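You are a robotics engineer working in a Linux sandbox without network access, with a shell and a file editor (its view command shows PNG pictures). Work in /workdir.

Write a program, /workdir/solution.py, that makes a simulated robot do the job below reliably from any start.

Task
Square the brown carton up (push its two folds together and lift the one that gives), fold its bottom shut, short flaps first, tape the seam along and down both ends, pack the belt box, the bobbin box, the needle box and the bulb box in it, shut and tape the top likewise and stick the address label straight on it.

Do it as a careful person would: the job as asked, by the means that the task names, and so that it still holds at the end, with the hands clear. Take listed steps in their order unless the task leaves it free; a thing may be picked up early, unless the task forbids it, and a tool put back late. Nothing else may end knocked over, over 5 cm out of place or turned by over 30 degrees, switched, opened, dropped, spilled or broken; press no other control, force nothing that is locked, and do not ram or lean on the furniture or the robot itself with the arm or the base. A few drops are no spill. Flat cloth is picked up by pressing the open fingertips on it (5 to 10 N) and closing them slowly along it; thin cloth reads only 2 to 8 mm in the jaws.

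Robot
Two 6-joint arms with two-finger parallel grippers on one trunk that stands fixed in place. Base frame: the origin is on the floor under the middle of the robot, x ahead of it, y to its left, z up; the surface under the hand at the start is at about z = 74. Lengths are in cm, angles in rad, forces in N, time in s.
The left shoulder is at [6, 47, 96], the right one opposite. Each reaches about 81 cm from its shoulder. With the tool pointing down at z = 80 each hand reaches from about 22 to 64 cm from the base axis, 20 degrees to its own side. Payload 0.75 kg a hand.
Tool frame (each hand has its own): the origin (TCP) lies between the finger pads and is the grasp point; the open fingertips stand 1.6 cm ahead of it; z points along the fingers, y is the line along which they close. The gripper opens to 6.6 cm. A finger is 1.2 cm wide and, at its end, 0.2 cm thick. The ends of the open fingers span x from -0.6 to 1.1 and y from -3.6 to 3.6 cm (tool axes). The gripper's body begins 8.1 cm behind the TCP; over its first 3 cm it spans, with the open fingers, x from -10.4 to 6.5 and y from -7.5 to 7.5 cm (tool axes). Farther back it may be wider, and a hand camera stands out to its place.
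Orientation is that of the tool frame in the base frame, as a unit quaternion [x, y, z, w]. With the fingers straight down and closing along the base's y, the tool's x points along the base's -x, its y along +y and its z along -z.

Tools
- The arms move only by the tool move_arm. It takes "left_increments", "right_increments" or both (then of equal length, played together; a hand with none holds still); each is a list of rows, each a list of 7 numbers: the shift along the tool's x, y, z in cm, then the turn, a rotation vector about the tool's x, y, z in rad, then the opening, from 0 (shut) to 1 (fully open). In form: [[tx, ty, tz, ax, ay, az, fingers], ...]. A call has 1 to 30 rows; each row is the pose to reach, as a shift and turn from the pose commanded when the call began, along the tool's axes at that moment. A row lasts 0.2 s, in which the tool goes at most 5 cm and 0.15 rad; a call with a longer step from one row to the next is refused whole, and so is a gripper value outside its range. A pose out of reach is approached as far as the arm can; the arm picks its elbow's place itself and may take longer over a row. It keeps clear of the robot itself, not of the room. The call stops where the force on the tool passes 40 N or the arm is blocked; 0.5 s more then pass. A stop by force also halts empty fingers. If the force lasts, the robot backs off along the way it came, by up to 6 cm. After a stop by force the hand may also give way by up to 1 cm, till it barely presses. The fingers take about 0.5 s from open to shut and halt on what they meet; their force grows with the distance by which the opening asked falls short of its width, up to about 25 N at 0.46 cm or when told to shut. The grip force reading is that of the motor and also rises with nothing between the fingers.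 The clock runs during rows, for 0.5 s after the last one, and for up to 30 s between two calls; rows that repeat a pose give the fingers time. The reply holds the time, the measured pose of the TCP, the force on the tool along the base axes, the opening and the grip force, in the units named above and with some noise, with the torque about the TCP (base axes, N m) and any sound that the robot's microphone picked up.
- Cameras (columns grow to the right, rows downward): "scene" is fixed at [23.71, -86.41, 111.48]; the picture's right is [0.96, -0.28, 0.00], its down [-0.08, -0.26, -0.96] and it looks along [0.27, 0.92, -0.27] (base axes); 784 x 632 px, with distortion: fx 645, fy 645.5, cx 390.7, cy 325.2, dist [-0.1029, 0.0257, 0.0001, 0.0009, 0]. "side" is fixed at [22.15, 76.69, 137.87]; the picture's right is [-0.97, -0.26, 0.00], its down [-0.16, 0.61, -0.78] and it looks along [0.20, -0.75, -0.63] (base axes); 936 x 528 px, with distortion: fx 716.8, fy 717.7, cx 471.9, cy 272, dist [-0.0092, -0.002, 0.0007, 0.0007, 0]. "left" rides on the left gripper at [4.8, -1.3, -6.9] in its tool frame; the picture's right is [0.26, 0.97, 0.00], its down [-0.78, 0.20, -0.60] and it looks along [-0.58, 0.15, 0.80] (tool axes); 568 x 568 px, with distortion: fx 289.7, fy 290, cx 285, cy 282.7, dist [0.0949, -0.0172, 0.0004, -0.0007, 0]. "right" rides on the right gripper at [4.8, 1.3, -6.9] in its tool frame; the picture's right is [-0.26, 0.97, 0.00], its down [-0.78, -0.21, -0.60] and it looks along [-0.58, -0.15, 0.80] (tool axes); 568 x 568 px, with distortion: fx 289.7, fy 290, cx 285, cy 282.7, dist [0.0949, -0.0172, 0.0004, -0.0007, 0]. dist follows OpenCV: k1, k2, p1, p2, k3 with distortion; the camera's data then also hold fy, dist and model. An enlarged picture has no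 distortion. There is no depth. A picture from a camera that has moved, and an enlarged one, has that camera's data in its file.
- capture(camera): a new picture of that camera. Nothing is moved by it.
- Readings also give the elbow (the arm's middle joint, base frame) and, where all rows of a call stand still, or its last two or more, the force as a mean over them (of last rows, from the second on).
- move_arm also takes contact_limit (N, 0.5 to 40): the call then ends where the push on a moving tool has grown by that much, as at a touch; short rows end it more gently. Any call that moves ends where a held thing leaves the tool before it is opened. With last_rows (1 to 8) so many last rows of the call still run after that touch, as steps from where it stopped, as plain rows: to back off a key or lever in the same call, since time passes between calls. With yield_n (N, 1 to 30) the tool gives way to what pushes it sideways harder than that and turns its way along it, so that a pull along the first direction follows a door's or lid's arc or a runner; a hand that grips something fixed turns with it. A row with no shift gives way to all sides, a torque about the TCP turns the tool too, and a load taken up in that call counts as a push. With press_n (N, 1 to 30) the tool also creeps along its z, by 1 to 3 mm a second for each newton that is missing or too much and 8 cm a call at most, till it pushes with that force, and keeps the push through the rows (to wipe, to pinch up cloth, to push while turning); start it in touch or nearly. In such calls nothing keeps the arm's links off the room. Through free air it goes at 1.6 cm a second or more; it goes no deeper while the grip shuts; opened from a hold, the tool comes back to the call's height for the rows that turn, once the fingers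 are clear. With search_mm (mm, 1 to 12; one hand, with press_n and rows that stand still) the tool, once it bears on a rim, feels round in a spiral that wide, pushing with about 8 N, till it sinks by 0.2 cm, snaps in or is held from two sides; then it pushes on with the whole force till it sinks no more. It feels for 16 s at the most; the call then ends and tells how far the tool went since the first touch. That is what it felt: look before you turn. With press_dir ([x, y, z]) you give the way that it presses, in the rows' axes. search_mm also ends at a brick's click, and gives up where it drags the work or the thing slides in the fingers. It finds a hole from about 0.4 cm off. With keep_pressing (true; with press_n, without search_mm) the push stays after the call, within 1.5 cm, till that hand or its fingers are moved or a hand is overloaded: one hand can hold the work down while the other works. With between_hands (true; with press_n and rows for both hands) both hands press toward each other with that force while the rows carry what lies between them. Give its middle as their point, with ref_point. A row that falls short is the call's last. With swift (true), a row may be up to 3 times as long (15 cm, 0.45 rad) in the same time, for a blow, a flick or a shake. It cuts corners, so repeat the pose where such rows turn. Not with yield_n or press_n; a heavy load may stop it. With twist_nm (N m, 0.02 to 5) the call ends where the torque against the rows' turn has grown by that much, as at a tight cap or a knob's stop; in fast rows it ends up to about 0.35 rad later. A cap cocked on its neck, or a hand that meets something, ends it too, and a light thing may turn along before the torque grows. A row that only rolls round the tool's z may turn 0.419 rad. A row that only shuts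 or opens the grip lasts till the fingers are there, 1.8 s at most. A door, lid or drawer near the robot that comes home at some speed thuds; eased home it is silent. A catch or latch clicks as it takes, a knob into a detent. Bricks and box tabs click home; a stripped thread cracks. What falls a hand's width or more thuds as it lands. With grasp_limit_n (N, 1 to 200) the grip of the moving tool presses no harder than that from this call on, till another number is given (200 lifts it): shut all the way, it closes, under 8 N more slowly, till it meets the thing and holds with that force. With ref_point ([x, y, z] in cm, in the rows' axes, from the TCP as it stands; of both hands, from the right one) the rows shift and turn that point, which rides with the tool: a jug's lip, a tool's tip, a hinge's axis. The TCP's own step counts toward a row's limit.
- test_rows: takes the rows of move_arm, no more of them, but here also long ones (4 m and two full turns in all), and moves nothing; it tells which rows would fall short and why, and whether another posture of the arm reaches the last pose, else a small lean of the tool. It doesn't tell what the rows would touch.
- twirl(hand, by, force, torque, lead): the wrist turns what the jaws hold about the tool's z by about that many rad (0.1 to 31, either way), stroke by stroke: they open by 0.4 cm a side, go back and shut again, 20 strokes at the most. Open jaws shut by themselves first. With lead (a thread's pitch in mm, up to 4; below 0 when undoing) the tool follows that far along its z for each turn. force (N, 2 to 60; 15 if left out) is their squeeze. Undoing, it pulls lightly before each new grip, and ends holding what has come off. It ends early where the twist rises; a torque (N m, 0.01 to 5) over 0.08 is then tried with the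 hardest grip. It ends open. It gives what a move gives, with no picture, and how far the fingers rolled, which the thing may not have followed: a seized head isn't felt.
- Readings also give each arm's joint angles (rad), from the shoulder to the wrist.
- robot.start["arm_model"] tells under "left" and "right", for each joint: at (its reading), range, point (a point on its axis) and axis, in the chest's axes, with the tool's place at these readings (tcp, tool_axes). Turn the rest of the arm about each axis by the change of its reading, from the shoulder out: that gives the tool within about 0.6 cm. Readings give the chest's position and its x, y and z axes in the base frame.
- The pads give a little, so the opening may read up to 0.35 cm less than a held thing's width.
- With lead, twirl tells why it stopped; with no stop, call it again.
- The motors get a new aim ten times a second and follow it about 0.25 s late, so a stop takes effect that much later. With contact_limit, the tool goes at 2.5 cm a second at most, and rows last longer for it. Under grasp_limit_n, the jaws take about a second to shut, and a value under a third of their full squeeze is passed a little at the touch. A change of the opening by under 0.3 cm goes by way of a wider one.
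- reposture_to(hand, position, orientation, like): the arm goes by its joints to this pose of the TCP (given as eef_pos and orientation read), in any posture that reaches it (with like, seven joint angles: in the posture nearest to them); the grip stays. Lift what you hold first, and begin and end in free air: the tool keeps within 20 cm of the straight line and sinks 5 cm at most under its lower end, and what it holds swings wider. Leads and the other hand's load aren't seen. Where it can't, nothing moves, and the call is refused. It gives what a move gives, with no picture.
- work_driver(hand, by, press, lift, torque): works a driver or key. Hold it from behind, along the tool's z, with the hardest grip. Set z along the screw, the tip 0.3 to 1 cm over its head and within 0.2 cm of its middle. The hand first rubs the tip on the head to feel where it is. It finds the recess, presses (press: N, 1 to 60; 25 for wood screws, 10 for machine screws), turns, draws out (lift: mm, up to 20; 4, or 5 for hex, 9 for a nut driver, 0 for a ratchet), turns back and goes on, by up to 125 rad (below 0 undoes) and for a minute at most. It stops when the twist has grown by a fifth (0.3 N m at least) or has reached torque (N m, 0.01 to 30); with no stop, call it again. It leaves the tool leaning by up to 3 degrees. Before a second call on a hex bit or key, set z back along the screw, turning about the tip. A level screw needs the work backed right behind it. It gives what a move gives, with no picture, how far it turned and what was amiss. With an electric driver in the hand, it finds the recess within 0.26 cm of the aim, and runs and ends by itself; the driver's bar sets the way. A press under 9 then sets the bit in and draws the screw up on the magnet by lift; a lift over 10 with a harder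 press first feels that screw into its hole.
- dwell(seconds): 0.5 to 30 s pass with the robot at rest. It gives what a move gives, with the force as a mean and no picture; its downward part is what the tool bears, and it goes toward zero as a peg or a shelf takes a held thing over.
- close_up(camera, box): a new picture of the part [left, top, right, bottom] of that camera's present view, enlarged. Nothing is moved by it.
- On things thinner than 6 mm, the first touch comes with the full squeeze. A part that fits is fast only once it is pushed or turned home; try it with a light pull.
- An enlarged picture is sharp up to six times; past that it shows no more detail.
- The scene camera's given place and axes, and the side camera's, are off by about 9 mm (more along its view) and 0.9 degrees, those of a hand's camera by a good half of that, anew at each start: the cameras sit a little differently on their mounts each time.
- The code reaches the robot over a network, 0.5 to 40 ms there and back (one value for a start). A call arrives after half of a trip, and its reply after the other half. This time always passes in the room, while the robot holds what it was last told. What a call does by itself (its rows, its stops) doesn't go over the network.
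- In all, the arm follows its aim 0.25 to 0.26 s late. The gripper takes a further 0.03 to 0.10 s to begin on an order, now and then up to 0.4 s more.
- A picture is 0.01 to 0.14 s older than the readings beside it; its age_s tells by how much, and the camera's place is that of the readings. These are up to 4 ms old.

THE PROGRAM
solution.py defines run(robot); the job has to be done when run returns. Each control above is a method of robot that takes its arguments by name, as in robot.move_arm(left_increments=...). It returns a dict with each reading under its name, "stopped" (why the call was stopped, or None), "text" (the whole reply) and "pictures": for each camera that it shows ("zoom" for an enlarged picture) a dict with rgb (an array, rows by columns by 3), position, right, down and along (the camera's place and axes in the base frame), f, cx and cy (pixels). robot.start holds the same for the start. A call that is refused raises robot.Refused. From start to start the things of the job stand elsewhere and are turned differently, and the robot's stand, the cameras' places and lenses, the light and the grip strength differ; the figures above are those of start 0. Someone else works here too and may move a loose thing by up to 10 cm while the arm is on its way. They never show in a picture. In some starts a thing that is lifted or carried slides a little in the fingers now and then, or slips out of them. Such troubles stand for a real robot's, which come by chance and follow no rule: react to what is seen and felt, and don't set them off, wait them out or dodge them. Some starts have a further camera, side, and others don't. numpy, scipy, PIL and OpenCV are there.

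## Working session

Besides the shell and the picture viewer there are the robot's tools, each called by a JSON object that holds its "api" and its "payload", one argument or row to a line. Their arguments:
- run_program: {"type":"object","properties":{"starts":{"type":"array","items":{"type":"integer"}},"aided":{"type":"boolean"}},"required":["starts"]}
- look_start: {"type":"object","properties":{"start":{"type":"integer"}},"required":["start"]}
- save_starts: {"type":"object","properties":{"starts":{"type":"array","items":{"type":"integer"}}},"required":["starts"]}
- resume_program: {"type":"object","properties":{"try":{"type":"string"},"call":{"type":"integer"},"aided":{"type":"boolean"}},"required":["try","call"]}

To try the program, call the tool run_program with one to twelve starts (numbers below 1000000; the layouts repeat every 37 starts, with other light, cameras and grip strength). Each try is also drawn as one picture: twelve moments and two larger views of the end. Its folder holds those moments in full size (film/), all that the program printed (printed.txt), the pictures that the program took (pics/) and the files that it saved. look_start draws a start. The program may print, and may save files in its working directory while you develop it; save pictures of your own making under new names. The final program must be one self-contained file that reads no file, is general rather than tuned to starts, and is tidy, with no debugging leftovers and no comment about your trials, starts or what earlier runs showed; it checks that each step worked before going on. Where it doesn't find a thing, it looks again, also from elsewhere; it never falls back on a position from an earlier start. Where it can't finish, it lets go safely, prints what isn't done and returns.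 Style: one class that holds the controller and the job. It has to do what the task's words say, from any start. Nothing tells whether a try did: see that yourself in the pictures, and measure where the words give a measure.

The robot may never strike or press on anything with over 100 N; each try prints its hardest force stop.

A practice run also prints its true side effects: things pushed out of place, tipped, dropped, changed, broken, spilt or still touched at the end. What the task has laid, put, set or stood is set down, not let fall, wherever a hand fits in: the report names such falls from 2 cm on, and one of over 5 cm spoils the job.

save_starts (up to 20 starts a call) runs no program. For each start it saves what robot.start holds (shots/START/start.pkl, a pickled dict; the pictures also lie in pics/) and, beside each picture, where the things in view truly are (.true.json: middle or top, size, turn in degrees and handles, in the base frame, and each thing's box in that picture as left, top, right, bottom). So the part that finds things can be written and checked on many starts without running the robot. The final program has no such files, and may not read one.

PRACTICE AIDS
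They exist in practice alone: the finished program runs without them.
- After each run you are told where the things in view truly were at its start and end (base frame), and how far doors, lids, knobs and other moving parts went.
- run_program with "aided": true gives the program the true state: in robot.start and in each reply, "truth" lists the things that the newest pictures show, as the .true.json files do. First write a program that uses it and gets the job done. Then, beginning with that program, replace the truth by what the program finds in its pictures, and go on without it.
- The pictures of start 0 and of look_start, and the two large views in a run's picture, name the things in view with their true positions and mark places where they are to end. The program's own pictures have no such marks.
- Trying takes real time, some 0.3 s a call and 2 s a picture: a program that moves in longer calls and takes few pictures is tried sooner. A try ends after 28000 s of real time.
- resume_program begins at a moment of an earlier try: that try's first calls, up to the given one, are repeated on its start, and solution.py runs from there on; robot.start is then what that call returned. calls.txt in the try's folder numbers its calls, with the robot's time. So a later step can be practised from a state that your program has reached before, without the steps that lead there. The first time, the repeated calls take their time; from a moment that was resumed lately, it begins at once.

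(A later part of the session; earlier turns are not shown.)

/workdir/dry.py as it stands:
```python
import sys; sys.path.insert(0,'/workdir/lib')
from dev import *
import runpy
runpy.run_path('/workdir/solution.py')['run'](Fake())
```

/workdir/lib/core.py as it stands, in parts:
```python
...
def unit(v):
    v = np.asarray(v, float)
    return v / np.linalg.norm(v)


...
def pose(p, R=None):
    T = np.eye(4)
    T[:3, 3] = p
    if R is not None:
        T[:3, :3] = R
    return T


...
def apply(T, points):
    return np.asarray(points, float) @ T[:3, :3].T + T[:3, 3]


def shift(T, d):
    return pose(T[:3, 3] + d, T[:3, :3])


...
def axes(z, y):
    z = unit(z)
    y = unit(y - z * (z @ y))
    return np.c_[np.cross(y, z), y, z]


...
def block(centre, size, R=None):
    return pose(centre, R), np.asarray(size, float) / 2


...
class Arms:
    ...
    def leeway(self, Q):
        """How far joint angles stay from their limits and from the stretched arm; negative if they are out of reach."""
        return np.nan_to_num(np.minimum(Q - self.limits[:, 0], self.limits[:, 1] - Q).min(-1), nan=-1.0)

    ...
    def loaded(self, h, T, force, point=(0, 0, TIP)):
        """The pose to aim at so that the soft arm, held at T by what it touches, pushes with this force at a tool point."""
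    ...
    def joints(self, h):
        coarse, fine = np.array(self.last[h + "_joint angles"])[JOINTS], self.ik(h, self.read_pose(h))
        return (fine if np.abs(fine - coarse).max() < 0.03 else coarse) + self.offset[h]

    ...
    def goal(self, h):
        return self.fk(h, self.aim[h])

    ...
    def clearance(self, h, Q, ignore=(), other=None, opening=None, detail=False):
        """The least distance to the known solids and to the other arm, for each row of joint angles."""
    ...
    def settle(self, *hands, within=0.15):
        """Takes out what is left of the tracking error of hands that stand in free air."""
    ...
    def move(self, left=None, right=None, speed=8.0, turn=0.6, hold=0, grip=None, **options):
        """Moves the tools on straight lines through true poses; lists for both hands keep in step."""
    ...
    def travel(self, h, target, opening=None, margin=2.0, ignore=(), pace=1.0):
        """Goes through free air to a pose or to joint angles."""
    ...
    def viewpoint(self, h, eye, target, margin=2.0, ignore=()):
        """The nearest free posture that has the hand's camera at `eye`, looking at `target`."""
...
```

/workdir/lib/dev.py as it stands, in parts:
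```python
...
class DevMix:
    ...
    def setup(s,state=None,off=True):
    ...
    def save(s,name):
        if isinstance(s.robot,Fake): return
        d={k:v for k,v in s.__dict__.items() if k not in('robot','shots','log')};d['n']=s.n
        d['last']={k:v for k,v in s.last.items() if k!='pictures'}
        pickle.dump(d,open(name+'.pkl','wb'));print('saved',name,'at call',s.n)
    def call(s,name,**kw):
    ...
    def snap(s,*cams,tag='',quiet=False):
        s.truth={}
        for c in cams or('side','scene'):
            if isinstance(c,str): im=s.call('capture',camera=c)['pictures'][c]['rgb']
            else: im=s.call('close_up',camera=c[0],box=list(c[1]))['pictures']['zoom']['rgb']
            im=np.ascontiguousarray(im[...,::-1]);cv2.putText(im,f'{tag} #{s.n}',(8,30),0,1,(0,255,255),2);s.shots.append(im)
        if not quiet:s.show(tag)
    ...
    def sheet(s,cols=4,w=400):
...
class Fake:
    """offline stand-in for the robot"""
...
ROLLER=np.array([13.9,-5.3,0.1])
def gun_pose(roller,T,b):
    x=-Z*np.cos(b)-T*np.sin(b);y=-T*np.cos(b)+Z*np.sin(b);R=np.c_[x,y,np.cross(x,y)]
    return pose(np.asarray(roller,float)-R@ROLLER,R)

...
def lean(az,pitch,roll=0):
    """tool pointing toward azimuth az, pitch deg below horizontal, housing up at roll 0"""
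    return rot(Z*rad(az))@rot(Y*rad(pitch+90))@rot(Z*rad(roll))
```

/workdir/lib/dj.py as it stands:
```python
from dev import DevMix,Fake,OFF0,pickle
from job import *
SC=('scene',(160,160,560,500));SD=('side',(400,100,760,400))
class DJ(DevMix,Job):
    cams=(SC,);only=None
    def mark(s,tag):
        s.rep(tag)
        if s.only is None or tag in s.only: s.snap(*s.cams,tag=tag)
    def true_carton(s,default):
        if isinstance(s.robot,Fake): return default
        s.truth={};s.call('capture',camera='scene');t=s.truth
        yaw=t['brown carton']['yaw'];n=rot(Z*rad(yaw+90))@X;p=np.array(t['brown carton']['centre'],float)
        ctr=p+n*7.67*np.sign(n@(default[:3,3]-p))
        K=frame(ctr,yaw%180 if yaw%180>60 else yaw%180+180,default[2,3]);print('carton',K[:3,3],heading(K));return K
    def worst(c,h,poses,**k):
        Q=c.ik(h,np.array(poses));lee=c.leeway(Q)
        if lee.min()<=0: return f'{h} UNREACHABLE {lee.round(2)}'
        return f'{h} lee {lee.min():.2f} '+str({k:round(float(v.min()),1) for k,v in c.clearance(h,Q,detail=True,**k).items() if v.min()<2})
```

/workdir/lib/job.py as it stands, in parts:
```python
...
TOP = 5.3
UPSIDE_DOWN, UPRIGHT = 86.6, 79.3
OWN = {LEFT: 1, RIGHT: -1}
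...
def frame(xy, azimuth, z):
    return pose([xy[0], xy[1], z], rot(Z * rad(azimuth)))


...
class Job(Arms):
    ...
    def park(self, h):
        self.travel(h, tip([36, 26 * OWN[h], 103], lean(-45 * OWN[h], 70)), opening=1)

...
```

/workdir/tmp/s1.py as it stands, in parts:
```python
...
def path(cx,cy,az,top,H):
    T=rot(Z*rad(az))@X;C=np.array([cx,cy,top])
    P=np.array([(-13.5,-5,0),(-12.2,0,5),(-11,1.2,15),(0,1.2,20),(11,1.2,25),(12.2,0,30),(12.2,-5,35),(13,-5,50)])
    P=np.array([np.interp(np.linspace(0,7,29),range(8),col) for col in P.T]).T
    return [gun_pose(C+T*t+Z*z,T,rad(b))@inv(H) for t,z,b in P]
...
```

```bash
cd /workdir
cat > solution.py <<'E'
import sys; sys.path.insert(0,'/workdir/lib')
from dj import *
def run(robot):
    c=DJ(robot).setup('063_start0/gun')
    try: job(c)
    finally: c.sheet(4,400)
def job(c):
    K=c.true_carton(c.K);c.K=K;G=frame((43.7,-38.3),-13,76.9);c.cams=(('scene',(240,220,540,470)),);dry=isinstance(c.robot,Fake)
    H=c.H;H[:3,3]=[5.3,-2.0,4.5];T=K[:3,0];top=apply(K,[0,0,TOP]);rp=apply(H,ROLLER)
    def W(t,z,b,ft=0,fz=0): return c.loaded(RIGHT,gun_pose(top+T*t+Z*z,T,b)@inv(H),T*ft-Z*(fz-2),rp)
    est=lambda:apply(inv(K)@c.at(RIGHT)@H,ROLLER)-Z*TOP
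    def roll(*ps,tag=None,speed=4):
        c.move(right=[W(*p) for p in ps],speed=speed,hold=0)
        if dry: print(ps[-1],c.worst(RIGHT,[gun_pose(top+T*ps[-1][0]+Z*ps[-1][1],T,ps[-1][2])@inv(H)],ignore=('carton',)));return
        print(np.round(ps[-1],1),'roller',est().round(1),'g',c.gap(RIGHT))
        if tag: c.snap(*c.cams,tag=tag,quiet=True);g=c.truth.get('red tape gun');print('      gun in tool',g and apply(inv(c.at(RIGHT)),g['centre']),g and g['tilt'],c.truth['brown carton']['centre'])
    hold=lambda p,pitch,f:c.loaded(LEFT,tip(apply(K,p),lean(-90,pitch)),-Z*f)
    c.move(left=[hold([2,1.0,TOP+.5],34,2),hold([6,1.0,TOP+.5],34,2),hold([6,1.0,TOP+.5],34,12)])
    c.travel(RIGHT,W(-16,-2,-20),pace=.6,margin=1);c.settle(RIGHT);c.save('near')
    roll((-14,-5,-20),(-12.55,-5,-20),tag='touch')
    for f in(3,4.5,6): roll((-12.55,-5,-20,f))
    roll((-12.55,-3,-20,6));roll((-12.55,-1.5,-20,6),tag='wall');t0=est()[0]
    for z in np.arange(-.5,4,.7):
        roll((-12.55,z,-20,4))
        if est()[0]>t0+.8 or (dry and z>1): break
    t,_,z=est();t=max(t,-10)
    roll((t,z,-12,1,4),tag='over');z=est()[2]
    roll((t,z,-5,1.5,8));roll((-6,z,0,1.5,8));roll((-2,z,10,1.5,8),tag='-2');c.save('edge')
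    c.move(left=[shift(tip(apply(K,[6,1,TOP]),lean(-90,34)),Z*2),hold([3,-6,TOP+2],30,0),hold([-1,-6,TOP+2],30,0),hold([-1,-6,TOP+.5],30,12)])
    for t in(2,6,10.5): roll((t,z,np.interp(t,[-2,10.5],[10,40]),1.5,8))
    c.snap(*c.cams,tag='top');c.save('top')
    roll((12,z,43,1.5,4),(14,z-.5,48,1,1),(14,z-3,58,0,0),tag='corner')
    roll((12.55,z-3,60,-6.5,0));roll((12.55,z-5,60,-6.5,1));roll((12.55,z-6.7,60,-6.5,1),tag='down')
    roll((12.55,z-6.7,50),(14,z-7.5,30),(20,z-7.5,30),tag='cut');roll((18,6,30),speed=8,tag='up');c.save('taped')
    c.move(left=shift(c.goal(LEFT),Z*8));c.travel(RIGHT,shift(W(-5,12,10),-Y*22))
    for eye in([22,-9,14],[-22,-9,14]):
        q=c.viewpoint(LEFT,apply(K,eye),apply(K,[eye[0]*.3,0,3]))
        if q is not None: c.travel(LEFT,q,opening=1);c.snap('left',quiet=True)
    c.snap('scene')
E
python dry.py
```

```text
Traceback (most recent call last):
  File "/workdir/dry.py", line 4, in <module>
    runpy.run_path('/workdir/solution.py')['run'](Fake())
    ~~~~~~~~~~~~~~~~~~~~~~~~~~~~~~~~~~~~~~~~~~~~~^^^^^^^^
  File "/workdir/solution.py", line 5, in run
    try: job(c)
         ~~~^^^
  File "/workdir/solution.py", line 19, in job
    c.travel(RIGHT,W(-16,-2,-20),pace=.6,margin=1);c.settle(RIGHT);c.save('near')
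                   ~^^^^^^^^^^^^
  File "/workdir/solution.py", line 10, in W
    def W(t,z,b,ft=0,fz=0): return c.loaded(RIGHT,gun_pose(top+T*t+Z*z,T,b)@inv(H),T*ft-Z*(fz-2),rp)
                                   ~~~~~~~~^^^^^^^^^^^^^^^^^^^^^^^^^^^^^^^^^^^^^^^^^^^^^^^^^^^^^^^^^
  File "/workdir/lib/core.py", line 194, in loaded
    raise Stuck(f"a pose is out of the {h} hand's reach")
core.Stuck: a pose is out of the right hand's reach
```

```bash
cd /workdir; cat > tmp/o2.py <<'E'
import sys; sys.path.insert(0,'/workdir/lib')
from dj import *
c=DJ(Fake()).setup('063_start0/gun');H=c.H;H[:3,3]=[5.3,-2,4.5]
for zc in(UPRIGHT,UPSIDE_DOWN):
 for xy,az in(((41,-6.5),154),((40,-7),152),((39,-8),152),((39,-8),145),((39,-10),152),((39,-10),145)):
  K=frame(xy,az,zc);T=K[:3,0];top=apply(K,[0,0,TOP])
  print(zc,xy,az,[(b,[round(float(c.leeway(c.ik(RIGHT,gun_pose(top+T*t+Z*z,T,b)@inv(H)))),2) for t,z in((-14.5,-5),(-12.5,2))]) for b in(-10,-15,-20)],
   'end',[(round(float(c.leeway(q)),2),round(float(c.clearance(RIGHT,q,detail=True)['platform'][0]),1)) for t,z,b in((14,-2,58),(12.5,-6,60),(20,-6,30)) for q in[c.ik(RIGHT,gun_pose(top+T*t+Z*z,T,b)@inv(H))]])
E
python tmp/o2.py
```

```text
79.3 (41, -6.5) 154 [(-10, [0.38, 0.25]), (-15, [0.19, -1.0]), (-20, [-1.0, -1.0])] end [(0.51, 4.4), (0.44, 1.5), (0.73, 1.6)]
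79.3 (40, -7) 152 [(-10, [0.48, 0.46]), (-15, [0.37, 0.3]), (-20, [0.25, 0.07])] end [(0.48, 4.2), (0.41, 1.0), (0.71, 1.0)]
79.3 (39, -8) 152 [(-10, [0.53, 0.57]), (-15, [0.44, 0.44]), (-20, [0.33, 0.27])] end [(0.5, 3.9), (0.43, 0.4), (0.74, -0.0)]
79.3 (39, -8) 145 [(-10, [0.66, 0.73]), (-15, [0.58, 0.65]), (-20, [0.5, 0.58])] end [(0.33, 4.3), (0.28, 1.2), (0.59, 1.3)]
79.3 (39, -10) 152 [(-10, [0.56, 0.62]), (-15, [0.46, 0.49]), (-20, [0.35, 0.34])] end [(0.56, 3.9), (0.49, 0.4), (0.77, -0.0)]
79.3 (39, -10) 145 [(-10, [0.68, 0.75]), (-15, [0.6, 0.68]), (-20, [0.52, 0.6])] end [(0.41, 4.3), (0.35, 1.2), (0.66, 1.3)]
86.6 (41, -6.5) 154 [(-10, [-1.0, -1.0]), (-15, [-1.0, -1.0]), (-20, [-1.0, -1.0])] end [(0.6, 9.4), (0.56, 7.7), (0.79, 3.0)]
86.6 (40, -7) 152 [(-10, [0.31, -1.0]), (-15, [0.06, -1.0]), (-20, [-1.0, -1.0])] end [(0.56, 8.8), (0.53, 7.4), (0.76, 2.4)]
86.6 (39, -8) 152 [(-10, [0.44, 0.12]), (-15, [0.27, -1.0]), (-20, [-0.02, -1.0])] end [(0.59, 8.0), (0.55, 6.9), (0.8, 1.8)]
86.6 (39, -8) 145 [(-10, [0.68, 0.46]), (-15, [0.6, 0.36]), (-20, [0.49, 0.24])] end [(0.39, 8.7), (0.38, 7.5), (0.63, 2.6)]
86.6 (39, -10) 152 [(-10, [0.5, 0.22]), (-15, [0.33, -1.0]), (-20, [0.1, -1.0])] end [(0.63, 8.0), (0.61, 6.9), (0.87, 1.8)]
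86.6 (39, -10) 145 [(-10, [0.7, 0.51]), (-15, [0.62, 0.41]), (-20, [0.53, 0.3])] end [(0.48, 8.7), (0.45, 7.5), (0.71, 2.6)]
```

```bash
cd /workdir; sed -i 's/W(-16,-2,-20)/W(-16,-1,-6)/; s/(-14,-5,-20),(-12.55,-5,-20)/(-14,-5,-14),(-12.55,-5,-15)/; s/(-12.55,-5,-20,f)/(-12.55,-5,-15,f)/; s/(-12.55,-3,-20,6)/(-12.55,-3,-13,6)/; s/(-12.55,-1.5,-20,6)/(-12.55,-1.5,-10,6)/; s/(-12.55,z,-20,4)/(-12.55,z,-8,4)/; s/(t,z,-12,1,4)/(t,z,-5,1,4)/' solution.py; python dry.py | cut -c1-150
```

```text
(-12.55, -5, -15) right lee 0.33 {}
(-12.55, -5, -15, 3) right lee 0.33 {}
(-12.55, -5, -15, 4.5) right lee 0.33 {}
(-12.55, -5, -15, 6) right lee 0.33 {}
(-12.55, -3, -13, 6) right lee 0.36 {}
(-12.55, -1.5, -10, 6) right lee 0.40 {}
(-12.55, np.float64(-0.5), -8, 4) right lee 0.43 {}
(-12.55, np.float64(0.19999999999999996), -8, 4) right lee 0.40 {}
(-12.55, np.float64(0.8999999999999999), -8, 4) right lee 0.36 {}
(-12.55, np.float64(1.5999999999999996), -8, 4) right lee 0.33 {}
(np.float64(-9.223615232308337), np.float64(2.429663928496084), -5, 1, 4) right lee 0.57 {}
(np.float64(-9.223615232308337), np.float64(1.8875795662528523), -5, 1.5, 8) right lee 0.59 {}
(-6, np.float64(1.8875795662528523), 0, 1.5, 8) right lee 0.77 {}
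(-2, np.float64(1.8875795662528523), 10, 1.5, 8) right lee 0.58 {}
(2, np.float64(1.8875795662528523), np.float64(19.6), 1.5, 8) right lee 0.52 {'arm': 1.5}
(6, np.float64(1.8875795662528523), np.float64(29.2), 1.5, 8) right lee 0.60 {'arm': 1.6}
(10.5, np.float64(1.8875795662528523), np.float64(40.0), 1.5, 8) right lee 0.80 {}
(14, np.float64(-1.1124204337471477), 58, 0, 0) right lee 0.53 {}
(12.55, np.float64(-1.1124204337471477), 60, -6.5, 0) right lee 0.53 {}
(12.55, np.float64(-3.1124204337471477), 60, -6.5, 1) right lee 0.49 {}
(12.55, np.float64(-4.812420433747148), 60, -6.5, 1) right lee 0.47 {}
(20, np.float64(-5.612420433747148), 30) right lee 0.73 {'platform': 1.8}
(18, 6, 30) right lee 0.84 {}
```

{"api": "resume_program", "payload": {
  "try": "063_start0",
  "call": 304,
  "aided": true
}}

```text
start 0: the program ran to its end; ended at 593 s after 47 calls; force stops 0; side effects: pk gun is still touched; pk carton back top is still touched; needle box was let fall 2 cm into its place; picture: runs/065_start0/film.png
truly, at the start (base frame, cm): brown carton middle [46.5, 1.4, 74.2], turned -87.0 degrees; belt box middle [52.2, 27.6, 75.9], turned -84.0 degrees; brown carton inside top [42.0, 1.1, 81.8], turned -87.0 degrees; bobbin box middle [43.8, 26.5, 75.8], turned -89.0 degrees; needle box middle [33.5, 30.6, 75.6], turned 2.0 degrees; bulb box middle [34.1, 22.1, 76.1], turned 7.0 degrees; address label middle [67.2, -27.2, 81.5], turned -101.0 degrees; brown carton back bottom flap middle [38.5, -14.1, 75.1], turned to 0.0 degrees (shut 90.0, open 0.0); brown carton right bottom flap middle [39.0, -17.6, 74.4], turned to -0.0 degrees (shut 90.0, open 0.0); brown carton back wall middle [47.3, -13.6, 75.1], turned to 178.0 degrees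 (shut 90.0, open 0.0); brown carton front bottom flap middle [37.6, 0.9, 74.2], turned to 0.0 degrees (shut 90.0, open 0.0); brown carton right wall middle [47.5, -17.1, 74.4], turned to 2.0 degrees (shut 90.0, open 0.0); brown carton left bottom flap middle [37.8, 4.4, 74.8], turned to 0.0 degrees (shut 90.0, open 0.0); order tray middle [42.3, 26.9, 74.6], turned -86.0 degrees; brown carton left wall middle [46.3, 4.9, 74.8], turned to 2.0 degrees (shut 90.0, open 0.0); brown carton back top flap middle [56.2, -13.1, 75.1], turned to 0.0 degrees (shut 90.0, open 0.0)
truly, at the end (base frame, cm): brown carton middle [36.7, -3.2, 79.2], turned 146.0 degrees; brown carton inside top [41.0, 3.1, 74.8], turned 146.0 degrees; bobbin box middle [46.5, -1.7, 76.1], turned -120.0 degrees; bulb box middle [40.8, 2.7, 79.0], turned -129.0 degrees; address label middle [67.2, -27.2, 81.5], turned -101.0 degrees; brown carton right top flap middle [34.7, 7.5, 84.0], turned to 89.2 degrees (shut 90.0, open 0.0); red tape gun middle [48.6, -31.7, 111.0], turned -16.0 degrees; brown carton front top flap middle [38.3, -0.8, 86.8], turned to 49.6 degrees (shut 90.0, open 0.0); brown carton right wall middle [31.4, 9.5, 79.2], turned to 87.7 degrees (shut 90.0, open 0.0); brown carton back top flap middle [42.7, 6.8, 85.5], turned to 72.3 degrees (shut 90.0, open 0.0); brown carton front bottom flap middle [38.8, -0.1, 74.2], turned to 90.0 degrees (shut 90.0, open 0.0); brown carton back wall middle [44.7, 9.8, 79.2], turned to 92.3 degrees (shut 90.0, open 0.0); brown carton left top flap middle [46.7, -0.9, 84.0], turned to 88.7 degrees (shut 90.0, open 0.0); brown carton back bottom flap middle [42.6, 6.7, 74.2], turned to 90.0 degrees (shut 90.0, open 0.0); brown carton left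 wall middle [50.0, -2.9, 79.2], turned to 87.7 degrees (shut 90.0, open 0.0); order tray middle [42.2, 27.0, 74.6], turned -86.0 degrees
truly, parts that move: brown carton back bottom flap turns from 90 (shut) to 0 (open) degrees: 0 at the start, 0 to 90 on the way, 90 at the end; brown carton right bottom flap turns from 90 (shut) to 0 (open) degrees: -0 at the start, -0 to -0 on the way, -0 at the end; brown carton back wall turns from 90 (shut) to 0 (open) degrees: 178 at the start, 92.3 to 178 on the way, 92.3 at the end; brown carton front bottom flap turns from 90 (shut) to 0 (open) degrees: 0 at the start, 0 to 90 on the way, 90 at the end; brown carton right wall turns from 90 (shut) to 0 (open) degrees: 2 at the start, 2 to 87.7 on the way, 87.7 at the end; brown carton left bottom flap turns from 90 (shut) to 0 (open) degrees: 0 at the start, 0 to 0 on the way, 0 at the end; brown carton left wall turns from 90 (shut) to 0 (open) degrees: 2 at the start, 2 to 87.7 on the way, 87.7 at the end; brown carton back top flap turns from 90 (shut) to 0 (open) degrees: 0 at the start, 0 to 87 on the way, 72.3 at the end
carton [41.16 -6.51 79.3 ] 154.0
saved near at call 310
[-12.6  -5.  -15. ] roller [-12.8  -0.2  -4.9] g 2.17
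      gun in tool [ 5.05 -1.82  5.32] 90 [34.5, -10.6, 79.2]
[-12.6  -5.  -15.    3. ] roller [-10.   -0.6  -4.3] g 2.17
[-12.6  -5.  -15.    4.5] roller [-9.1 -0.8 -4.3] g 2.17
[-12.6  -5.  -15.    6. ] roller [-8.1 -1.  -4. ] g 2.17
[-12.6  -3.  -13.    6. ] roller [-8.2 -1.2 -2.1] g 2.17
[-12.6  -1.5 -10.    6. ] roller [-8.2 -1.3 -0.7] g 2.17
      gun in tool [ 5.09 -1.92  5.27] 90 [34.5, -10.6, 79.2]
[-12.6  -0.5  -8.    4. ] roller [-9.5 -1.   0.1] g 2.17
[-12.6   0.2  -8.    4. ] roller [-9.6 -1.   1.5] g 2.17
[-12.6   0.9  -8.    4. ] roller [-9.6 -1.   2.4] g 2.17
[-12.6   1.6  -8.    4. ] roller [-9.7 -1.1  3.2] g 2.17
[-12.6   2.3  -8.    4. ] roller [-9.7 -1.   3.9] g 2.17
[-12.6   3.   -8.    4. ] roller [-9.7 -1.1  4.5] g 2.17
[-12.6   3.7  -8.    4. ] roller [-9.6 -1.   5.3] g 2.17
[-9.6  5.3 -5.   1.   4. ] roller [-9.2  0.3  4.7] g 2.17
      gun in tool [ 5.07 -1.85  5.27] 89 [34.5, -10.6, 79.2]
[-9.6  4.7 -5.   1.5  8. ] roller [-9.2  0.8  3.1] g 2.17
[-6.   4.7  0.   1.5  8. ] roller [-4.9  0.8  3.3] g 2.17
[-2.   4.7 10.   1.5  8. ] roller [-0.3  1.   3.4] g 2.17
      gun in tool [ 5.23 -1.69  5.13] 88 [34.5, -10.6, 79.2]
saved edge at call 331
[ 2.   4.7 19.6  1.5  8. ] roller [3.8 0.8 3.3] g 2.17
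[ 6.   4.7 29.2  1.5  8. ] roller [8.3 0.8 3.4] g 2.17
[10.5  4.7 40.   1.5  8. ] roller [12.9  0.7  3.1] g 2.17
   T top carton[41.2, -6.9, 79.2]y144.0t90 bbf:90 btf:85.8 fbf:90 ftf:90.3 ltf:90 lw:87.7 rtf:90.2 rw:87.7 pe gun[25.5, 0.5, 101.3]y-26.0t89
saved top at call 336
[14.   1.7 58.   0.   0. ] roller [14.  -0.6  3. ] g 2.17
      gun in tool [ 5.68 -1.2   4.68] 91 [41.2, -6.9, 79.2]
[12.6  1.7 60.  -6.5  0. ] roller [8.9 0.2 3.9] g 2.17
[12.6 -0.3 60.  -6.5  1. ] roller [9.1 0.2 1.7] g 2.17
[12.6 -2.  60.  -6.5  1. ] roller [ 8.8 -0.3  1.2] g 2.17
      gun in tool [ 5.5  -1.43  4.56] 90 [41.2, -6.9, 79.2]
[20.  -2.8 30. ] roller [20.2 -0.6 -1.5] g 2.2
      gun in tool [ 5.83 -1.3   4.91] 91 [41.2, -6.9, 79.2]
[18  6 30] roller [18.  -0.4  6.9] g 2.2
      gun in tool [ 5.75 -1.14  4.95] 91 [41.2, -6.9, 79.2]
saved taped at call 346
   T  carton[36.7, -3.2, 79.2]y146.0t90 bbf:90 btf:72.3 fbf:90 ftf:49.6 ltf:88.7 lw:87.7 rtf:89.2 rw:87.7 pe gun[48.6, -31.7, 111.0]y-16.0t91
```

View /workdir/tmp/m.png

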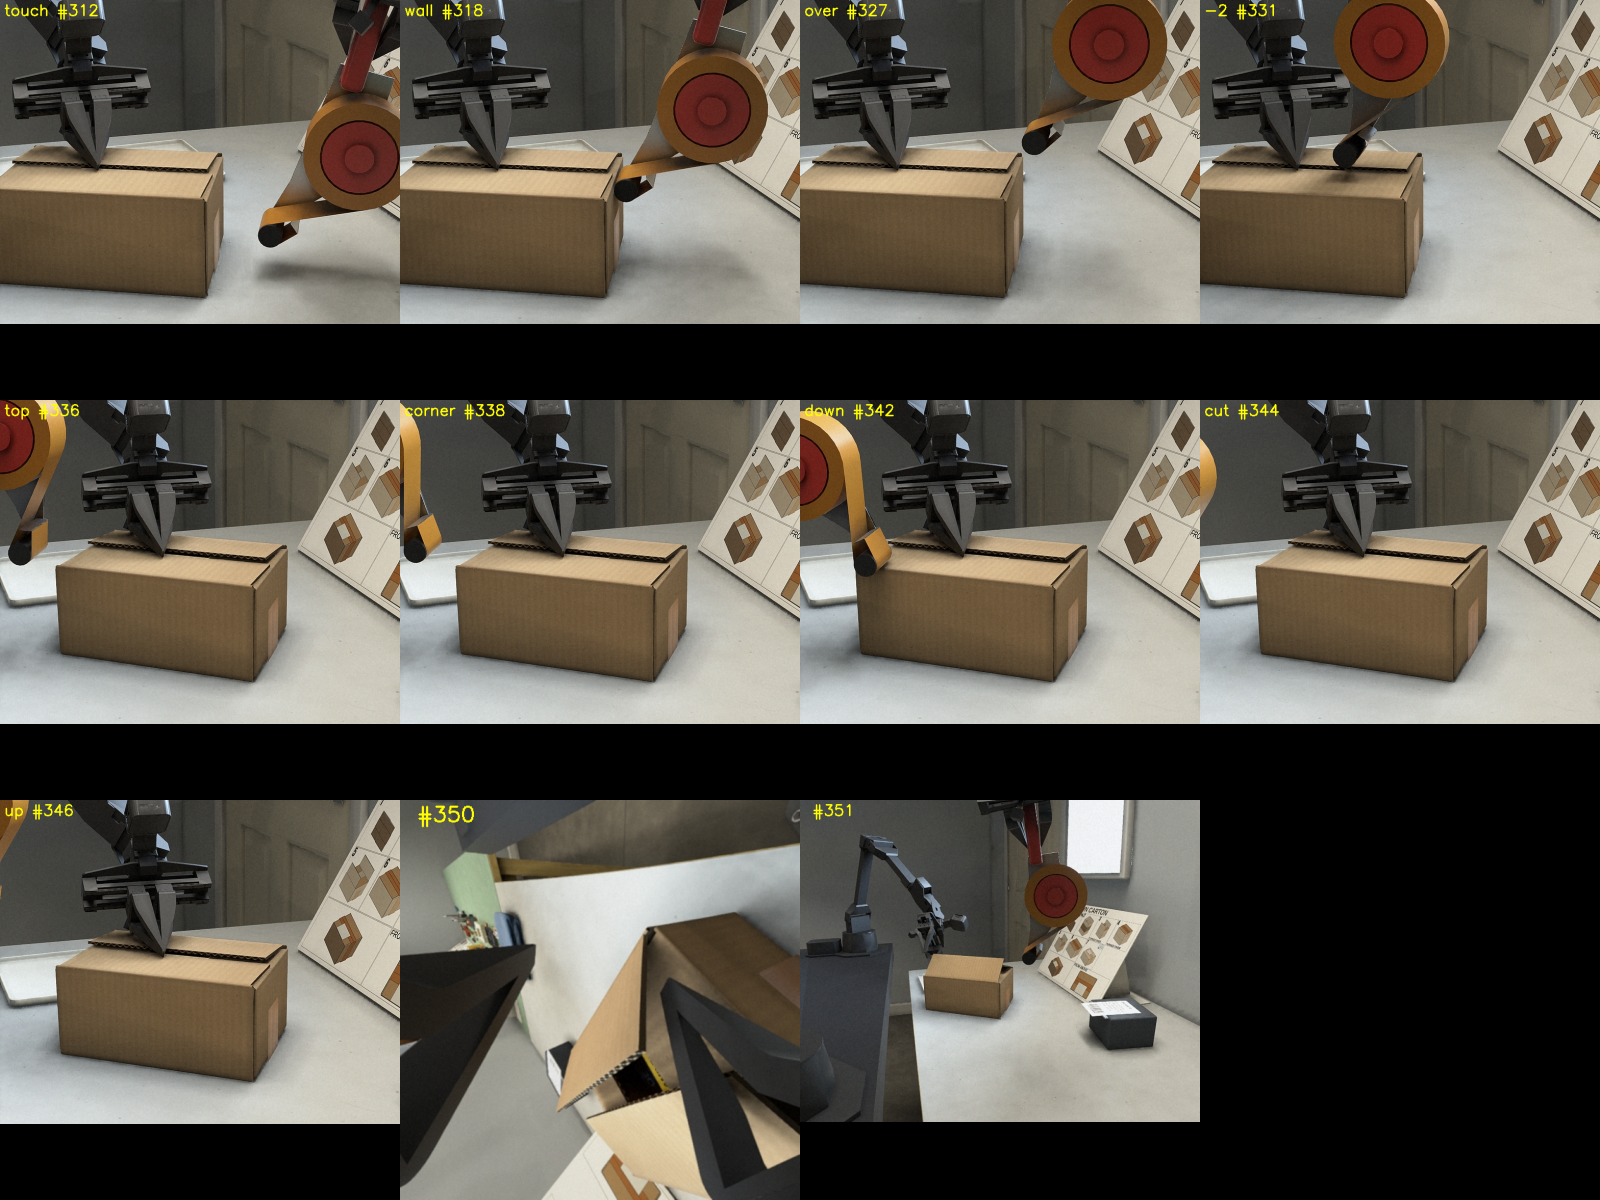

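```bash
cd /workdir; cut -c1-200 runs/065_start0/printed.txt | head -12
```

```text
carton [41.16 -6.51 79.3 ] 154.0
saved near at call 310
[-12.6  -5.  -15. ] roller [-12.8  -0.2  -4.9] g 2.17
      gun in tool [ 5.05 -1.82  5.32] 90 [34.5, -10.6, 79.2]
[-12.6  -5.  -15.    3. ] roller [-10.   -0.6  -4.3] g 2.17
[-12.6  -5.  -15.    4.5] roller [-9.1 -0.8 -4.3] g 2.17
[-12.6  -5.  -15.    6. ] roller [-8.1 -1.  -4. ] g 2.17
[-12.6  -3.  -13.    6. ] roller [-8.2 -1.2 -2.1] g 2.17
[-12.6  -1.5 -10.    6. ] roller [-8.2 -1.3 -0.7] g 2.17
      gun in tool [ 5.09 -1.92  5.27] 90 [34.5, -10.6, 79.2]
[-12.6  -0.5  -8.    4. ] roller [-9.5 -1.   0.1] g 2.17
[-12.6   0.2  -8.    4. ] roller [-9.6 -1.   1.5] g 2.17
```

```bash
cd /workdir
python - <<'E'
import cv2,numpy as np
rows=[]
for r in range(4):
    ims=[]
    for s in range(r*5+1,r*5+6):
        a=cv2.imread(f'shots/{s}/pics/000_scene.png');a=cv2.resize(a,(380,306),interpolation=cv2.INTER_AREA);cv2.putText(a,str(s),(5,25),0,.8,(0,255,255),2);ims.append(a)
    rows.append(np.hstack(ims))
cv2.imwrite('tmp/m.png',np.vstack(rows))
E
cat lib/vis.py; cat an2.py | head -70
```

```text
import numpy as np, cv2
from base import *
def cam_pose(c): 
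    return pose(c['position'],Ro.from_matrix(np.array([c['right'],c['down'],c['along']]).T).as_matrix())
def proj(c,P,T=None):
    if T is None:T=cam_pose(c)
    X=(np.atleast_2d(P)-T[:3,3])@T[:3,:3]
    x=X[:,0]/X[:,2];y=X[:,1]/X[:,2];k=c.get('dist',np.zeros(5));r2=x*x+y*y
    s=1+k[0]*r2+k[1]*r2*r2
    xd=x*s+2*k[2]*x*y+k[3]*(r2+2*x*x);yd=y*s+k[2]*(r2+2*y*y)+2*k[3]*x*y
    return np.c_[c['f']*xd+c['cx'],c.get('fy',c['f'])*yd+c['cy']]
def norm_pts(c,uv):
    Km=np.array([[c['f'],0,c['cx']],[0,c.get('fy',c['f']),c['cy']],[0,0,1.]])
    return cv2.undistortPointsIter(np.asarray(uv,float).reshape(-1,1,2),Km,np.asarray(c.get('dist',np.zeros(5)),float),None,None,(3,30,1e-9)).reshape(-1,2)
def rays(c,uv,T=None):
    if T is None:T=cam_pose(c)
    n=norm_pts(c,uv);d=np.c_[n,np.ones(len(n))]@T[:3,:3].T
    return d/np.linalg.norm(d,axis=1)[:,None]
def on_plane(c,uv,z,T=None):
    if T is None:T=cam_pose(c)
    d=rays(c,uv,T);return T[:3,3]+d*((z-T[2,3])/d[:,2])[:,None]
def top_view(c,z,x0,x1,y0,y1,s,T=None):
    X,Y=np.meshgrid(np.arange(x1,x0,-1/s),np.arange(y1,y0,-1/s),indexing='ij')
    P=np.c_[X.ravel(),Y.ravel(),np.full(X.size,z)]
    u=proj(c,P,T).astype(np.float32).reshape(*X.shape,2)
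    return cv2.remap(c['rgb'],u[...,0],u[...,1],cv2.INTER_LINEAR)
import sys; sys.path.insert(0,'/workdir/lib')
from vis import *
from scipy.optimize import least_squares
from scipy.ndimage import map_coordinates
np.set_printoptions(precision=2,suppress=True,linewidth=200)
st,log=pickle.load(open(sys.argv[1],'rb'))
# flat carton frame: u along length (toward +y), v toward +x
C=np.array([47.0,-6.1]);yaw=np.radians(3.3)
def W(u,v,z): return np.array([C[0]+v*np.cos(yaw)-u*np.sin(yaw),C[1]+v*np.sin(yaw)+u*np.cos(yaw),z])
def ztop(u): return 75.28 if u<3.5 else 75.28-(u-3.5)*0.035
hv=12.6
segs=[]
for s in(-1,1):
    for a,b in((-18,3),(4.3,17.5)):
        segs.append((W(a,s*hv,ztop(a)),W(b,s*hv,ztop(b)),W(a,s*(hv+1),ztop(a))-W(a,s*hv,ztop(a))))
for s in(-1,1):
    for a,b in((-12,-5.5),(5.5,12)):
        u=s*18.2
        segs.append((W(u,a,ztop(u)),W(u,b,ztop(u)),W(u+s,a,0)-W(u,a,0)))
P=np.concatenate([np.linspace(a,b,25) for a,b,n in segs]);N=np.concatenate([[n]*25 for a,b,n in segs]);D=np.concatenate([[unit(b-a)]*25 for a,b,n in segs])
out={}
for h in HANDS:
  out[h]=[]
  for k,(G,r,p) in enumerate(log):
    c=p[h];T0=cam_pose(c);im=c['rgb'].astype(float)
    br=cv2.GaussianBlur(im[...,0]-im[...,2],(0,0),0.7);val=im.max(2)
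    v=np.zeros(6)
    Tof=lambda v: pose(T0[:3,3]+v[3:],rot(v[:3])@T0[:3,:3])
    for rad in (30,15,6,3,3):
        T=Tof(v);u=proj(c,P,T);t=proj(c,P+D*.1,T)-u;t/=np.linalg.norm(t,axis=1)[:,None];n=np.c_[-t[:,1],t[:,0]]
        n*=np.sign(((proj(c,P+N*.1,T)-u)*n).sum(1))[:,None]
        s=np.arange(-rad-2,rad+2.01,0.25);S=u[:,None]+n[:,None]*s[None,:,None]
        pr=map_coordinates(br,[S[...,1],S[...,0]],order=1,mode='nearest');pv=map_coordinates(val,[S[...,1],S[...,0]],order=1,mode='constant')
        g=pr[:,:-8]-pr[:,8:];i=g.argmax(1);e=u+n*s[i+4][:,None]
        so=e+n*8;ok=(g.max(1)>12)&(map_coordinates(val,[so[:,1],so[:,0]],order=1)>70)
        f=lambda v:np.r_[((proj(c,P[ok],Tof(v))-e[ok])*n[ok]).sum(1),v[:3]*5,v[3:]*.3]
        R=least_squares(f,v,loss='cauchy',f_scale=max(rad/5,.7));v=R.x
    M=read_pose(r,h);Tt=Tof(v)@inv(T0)@M;E=inv(M)@Tt
    gd=np.abs(R.fun[:ok.sum()])<1;out[h].append((np.array(r[h+"_joint angles"])[J6],M,Tt,np.median(np.abs(R.fun)),ok.sum(),P[ok][gd],e[ok][gd],n[ok][gd],{a:b for a,b in c.items() if a!="rgb"},r))
    if k<14:print(h,k,ok.sum(),np.median(np.abs(R.fun)).round(2),'base',np.degrees(v[:3]),Tt[:3,3]-M[:3,3],'tool',np.degrees(rotvec(E[:3,:3])),E[:3,3])
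pickle.dump(out,open('tmp/cal.pkl','wb'))
```

View /workdir/tmp/m.png

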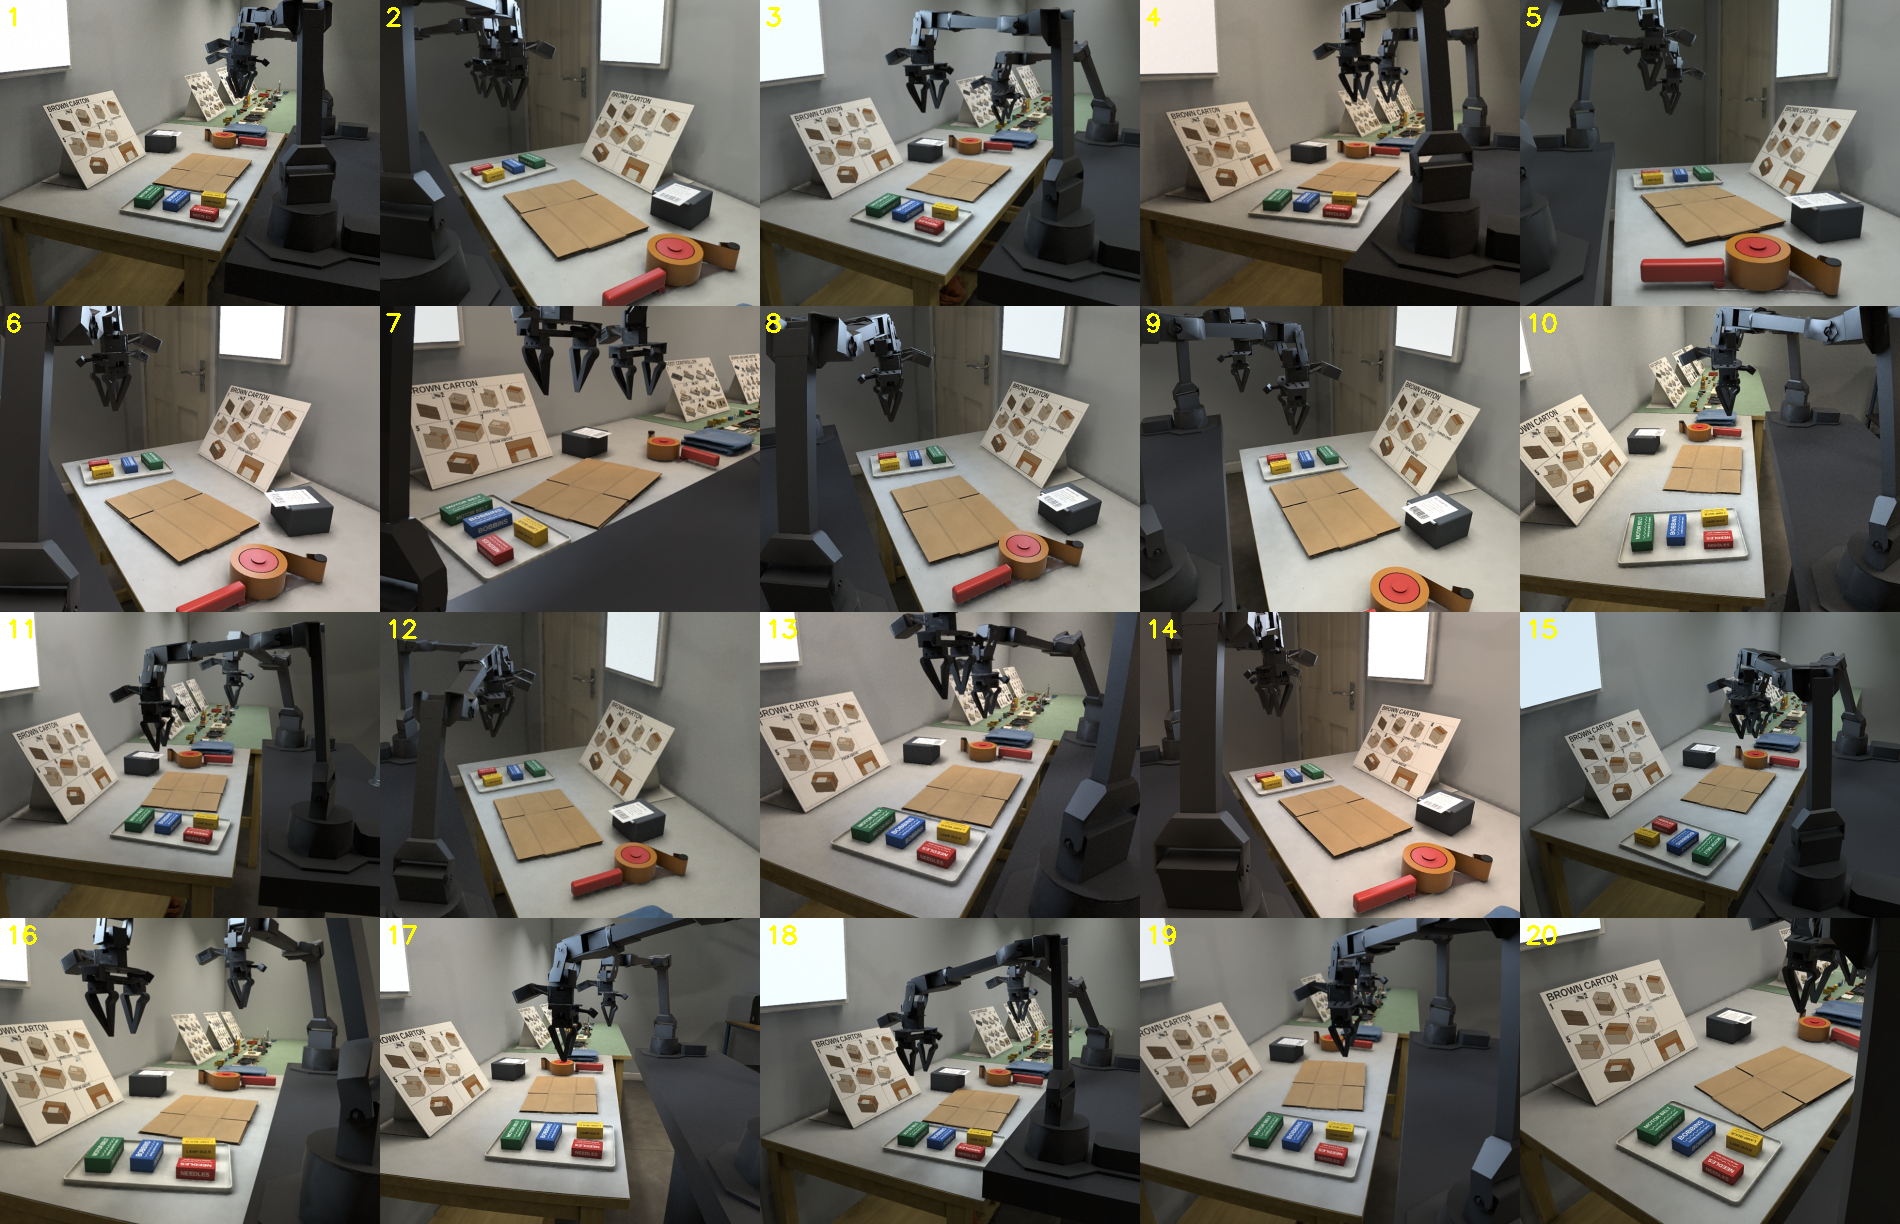

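```bash
cd /workdir; cat > solution.py <<'E'
import sys; sys.path.insert(0,'/workdir/lib')
from dj import *
def run(robot):
    c=DJ(robot).setup(off=False);rng=np.random.default_rng(1);dry=isinstance(robot,Fake)
    t={x['name']:x for x in robot.start.get('truth',[])}
    k=t.get('brown carton',{'centre':[46.5,1.4,74.2],'yaw':-87});C=apply(frame(k['centre'],k['yaw']+90,75),[0,-7.5,0])
    c.solids['low']=block([45,0,77],[50,120,10]);c.solids['card']=block([80,0,88],[32,60,30])
    log=[]
    for h in HANDS:
        c.park(HANDS[h==LEFT]) if h==RIGHT else c.travel(RIGHT,tip([36,-38,103],lean(20,70)))
        Q=[]
        while len(Q)<42:
            eye=np.array([rng.uniform(20,62),OWN[h]*rng.uniform(-18,32),rng.uniform(90,118)]);d=C-eye
            if not 24<np.linalg.norm(d)<45 or -unit(d)[2]<.55: continue
            R=axes(d,rng.normal(size=3))@rot(-X*rad(rng.uniform(15,25)))
            q=c.ik(h,pose(eye,R)@inv(c.mount[h]))
            if c.leeway(q)>.1 and c.clearance(h,q)[0]>3: Q.append(q)
        while Q:
            q=Q.pop(int(np.argmin([np.abs(x-c.aim[h]).sum() for x in Q])))
            try: c.travel(h,q)
            except Stuck as e: print(e);continue
            if dry: print(h,q);continue
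            r=c.call('capture',camera=h);log.append((h,c.joints(h),c.drift[h].copy(),r['pictures'][h]))
        if h==LEFT: c.travel(LEFT,tip([36,38,103],lean(-20,70)))
    if not dry: pickle.dump((robot.start,log),open('views.pkl','wb'))
E
python dry.py | awk 'NR%6==0'
```

```text
left [0.64 0.76 1.05 0.57 1.02 2.79]
left [ 1.29  1.    0.58 -0.65  1.37  2.82]
left [0.54 0.15 2.24 1.83 0.52 1.57]
left [0.21 0.4  1.88 1.49 1.07 1.13]
left [ 0.92  0.38  1.6  -0.23  0.51 -2.31]
left [ 0.6   0.61  1.44  0.8   0.81 -2.02]
left [ 1.2   0.77  1.05 -0.59  1.16 -0.28]
right [0.47 0.12 2.3  1.76 0.38 2.16]
right [ 1.17  0.56  1.4  -0.6   1.02  2.42]
right [ 1.36  0.2   1.63 -0.72  1.39 -0.43]
right [ 1.27  0.47  1.37 -0.7   1.24 -2.63]
right [ 1.1   0.12  1.89 -0.69  0.79 -1.52]
right [0.13 0.05 2.01 0.98 1.04 0.82]
right [0.58 0.85 0.67 0.33 1.52 2.65]
```

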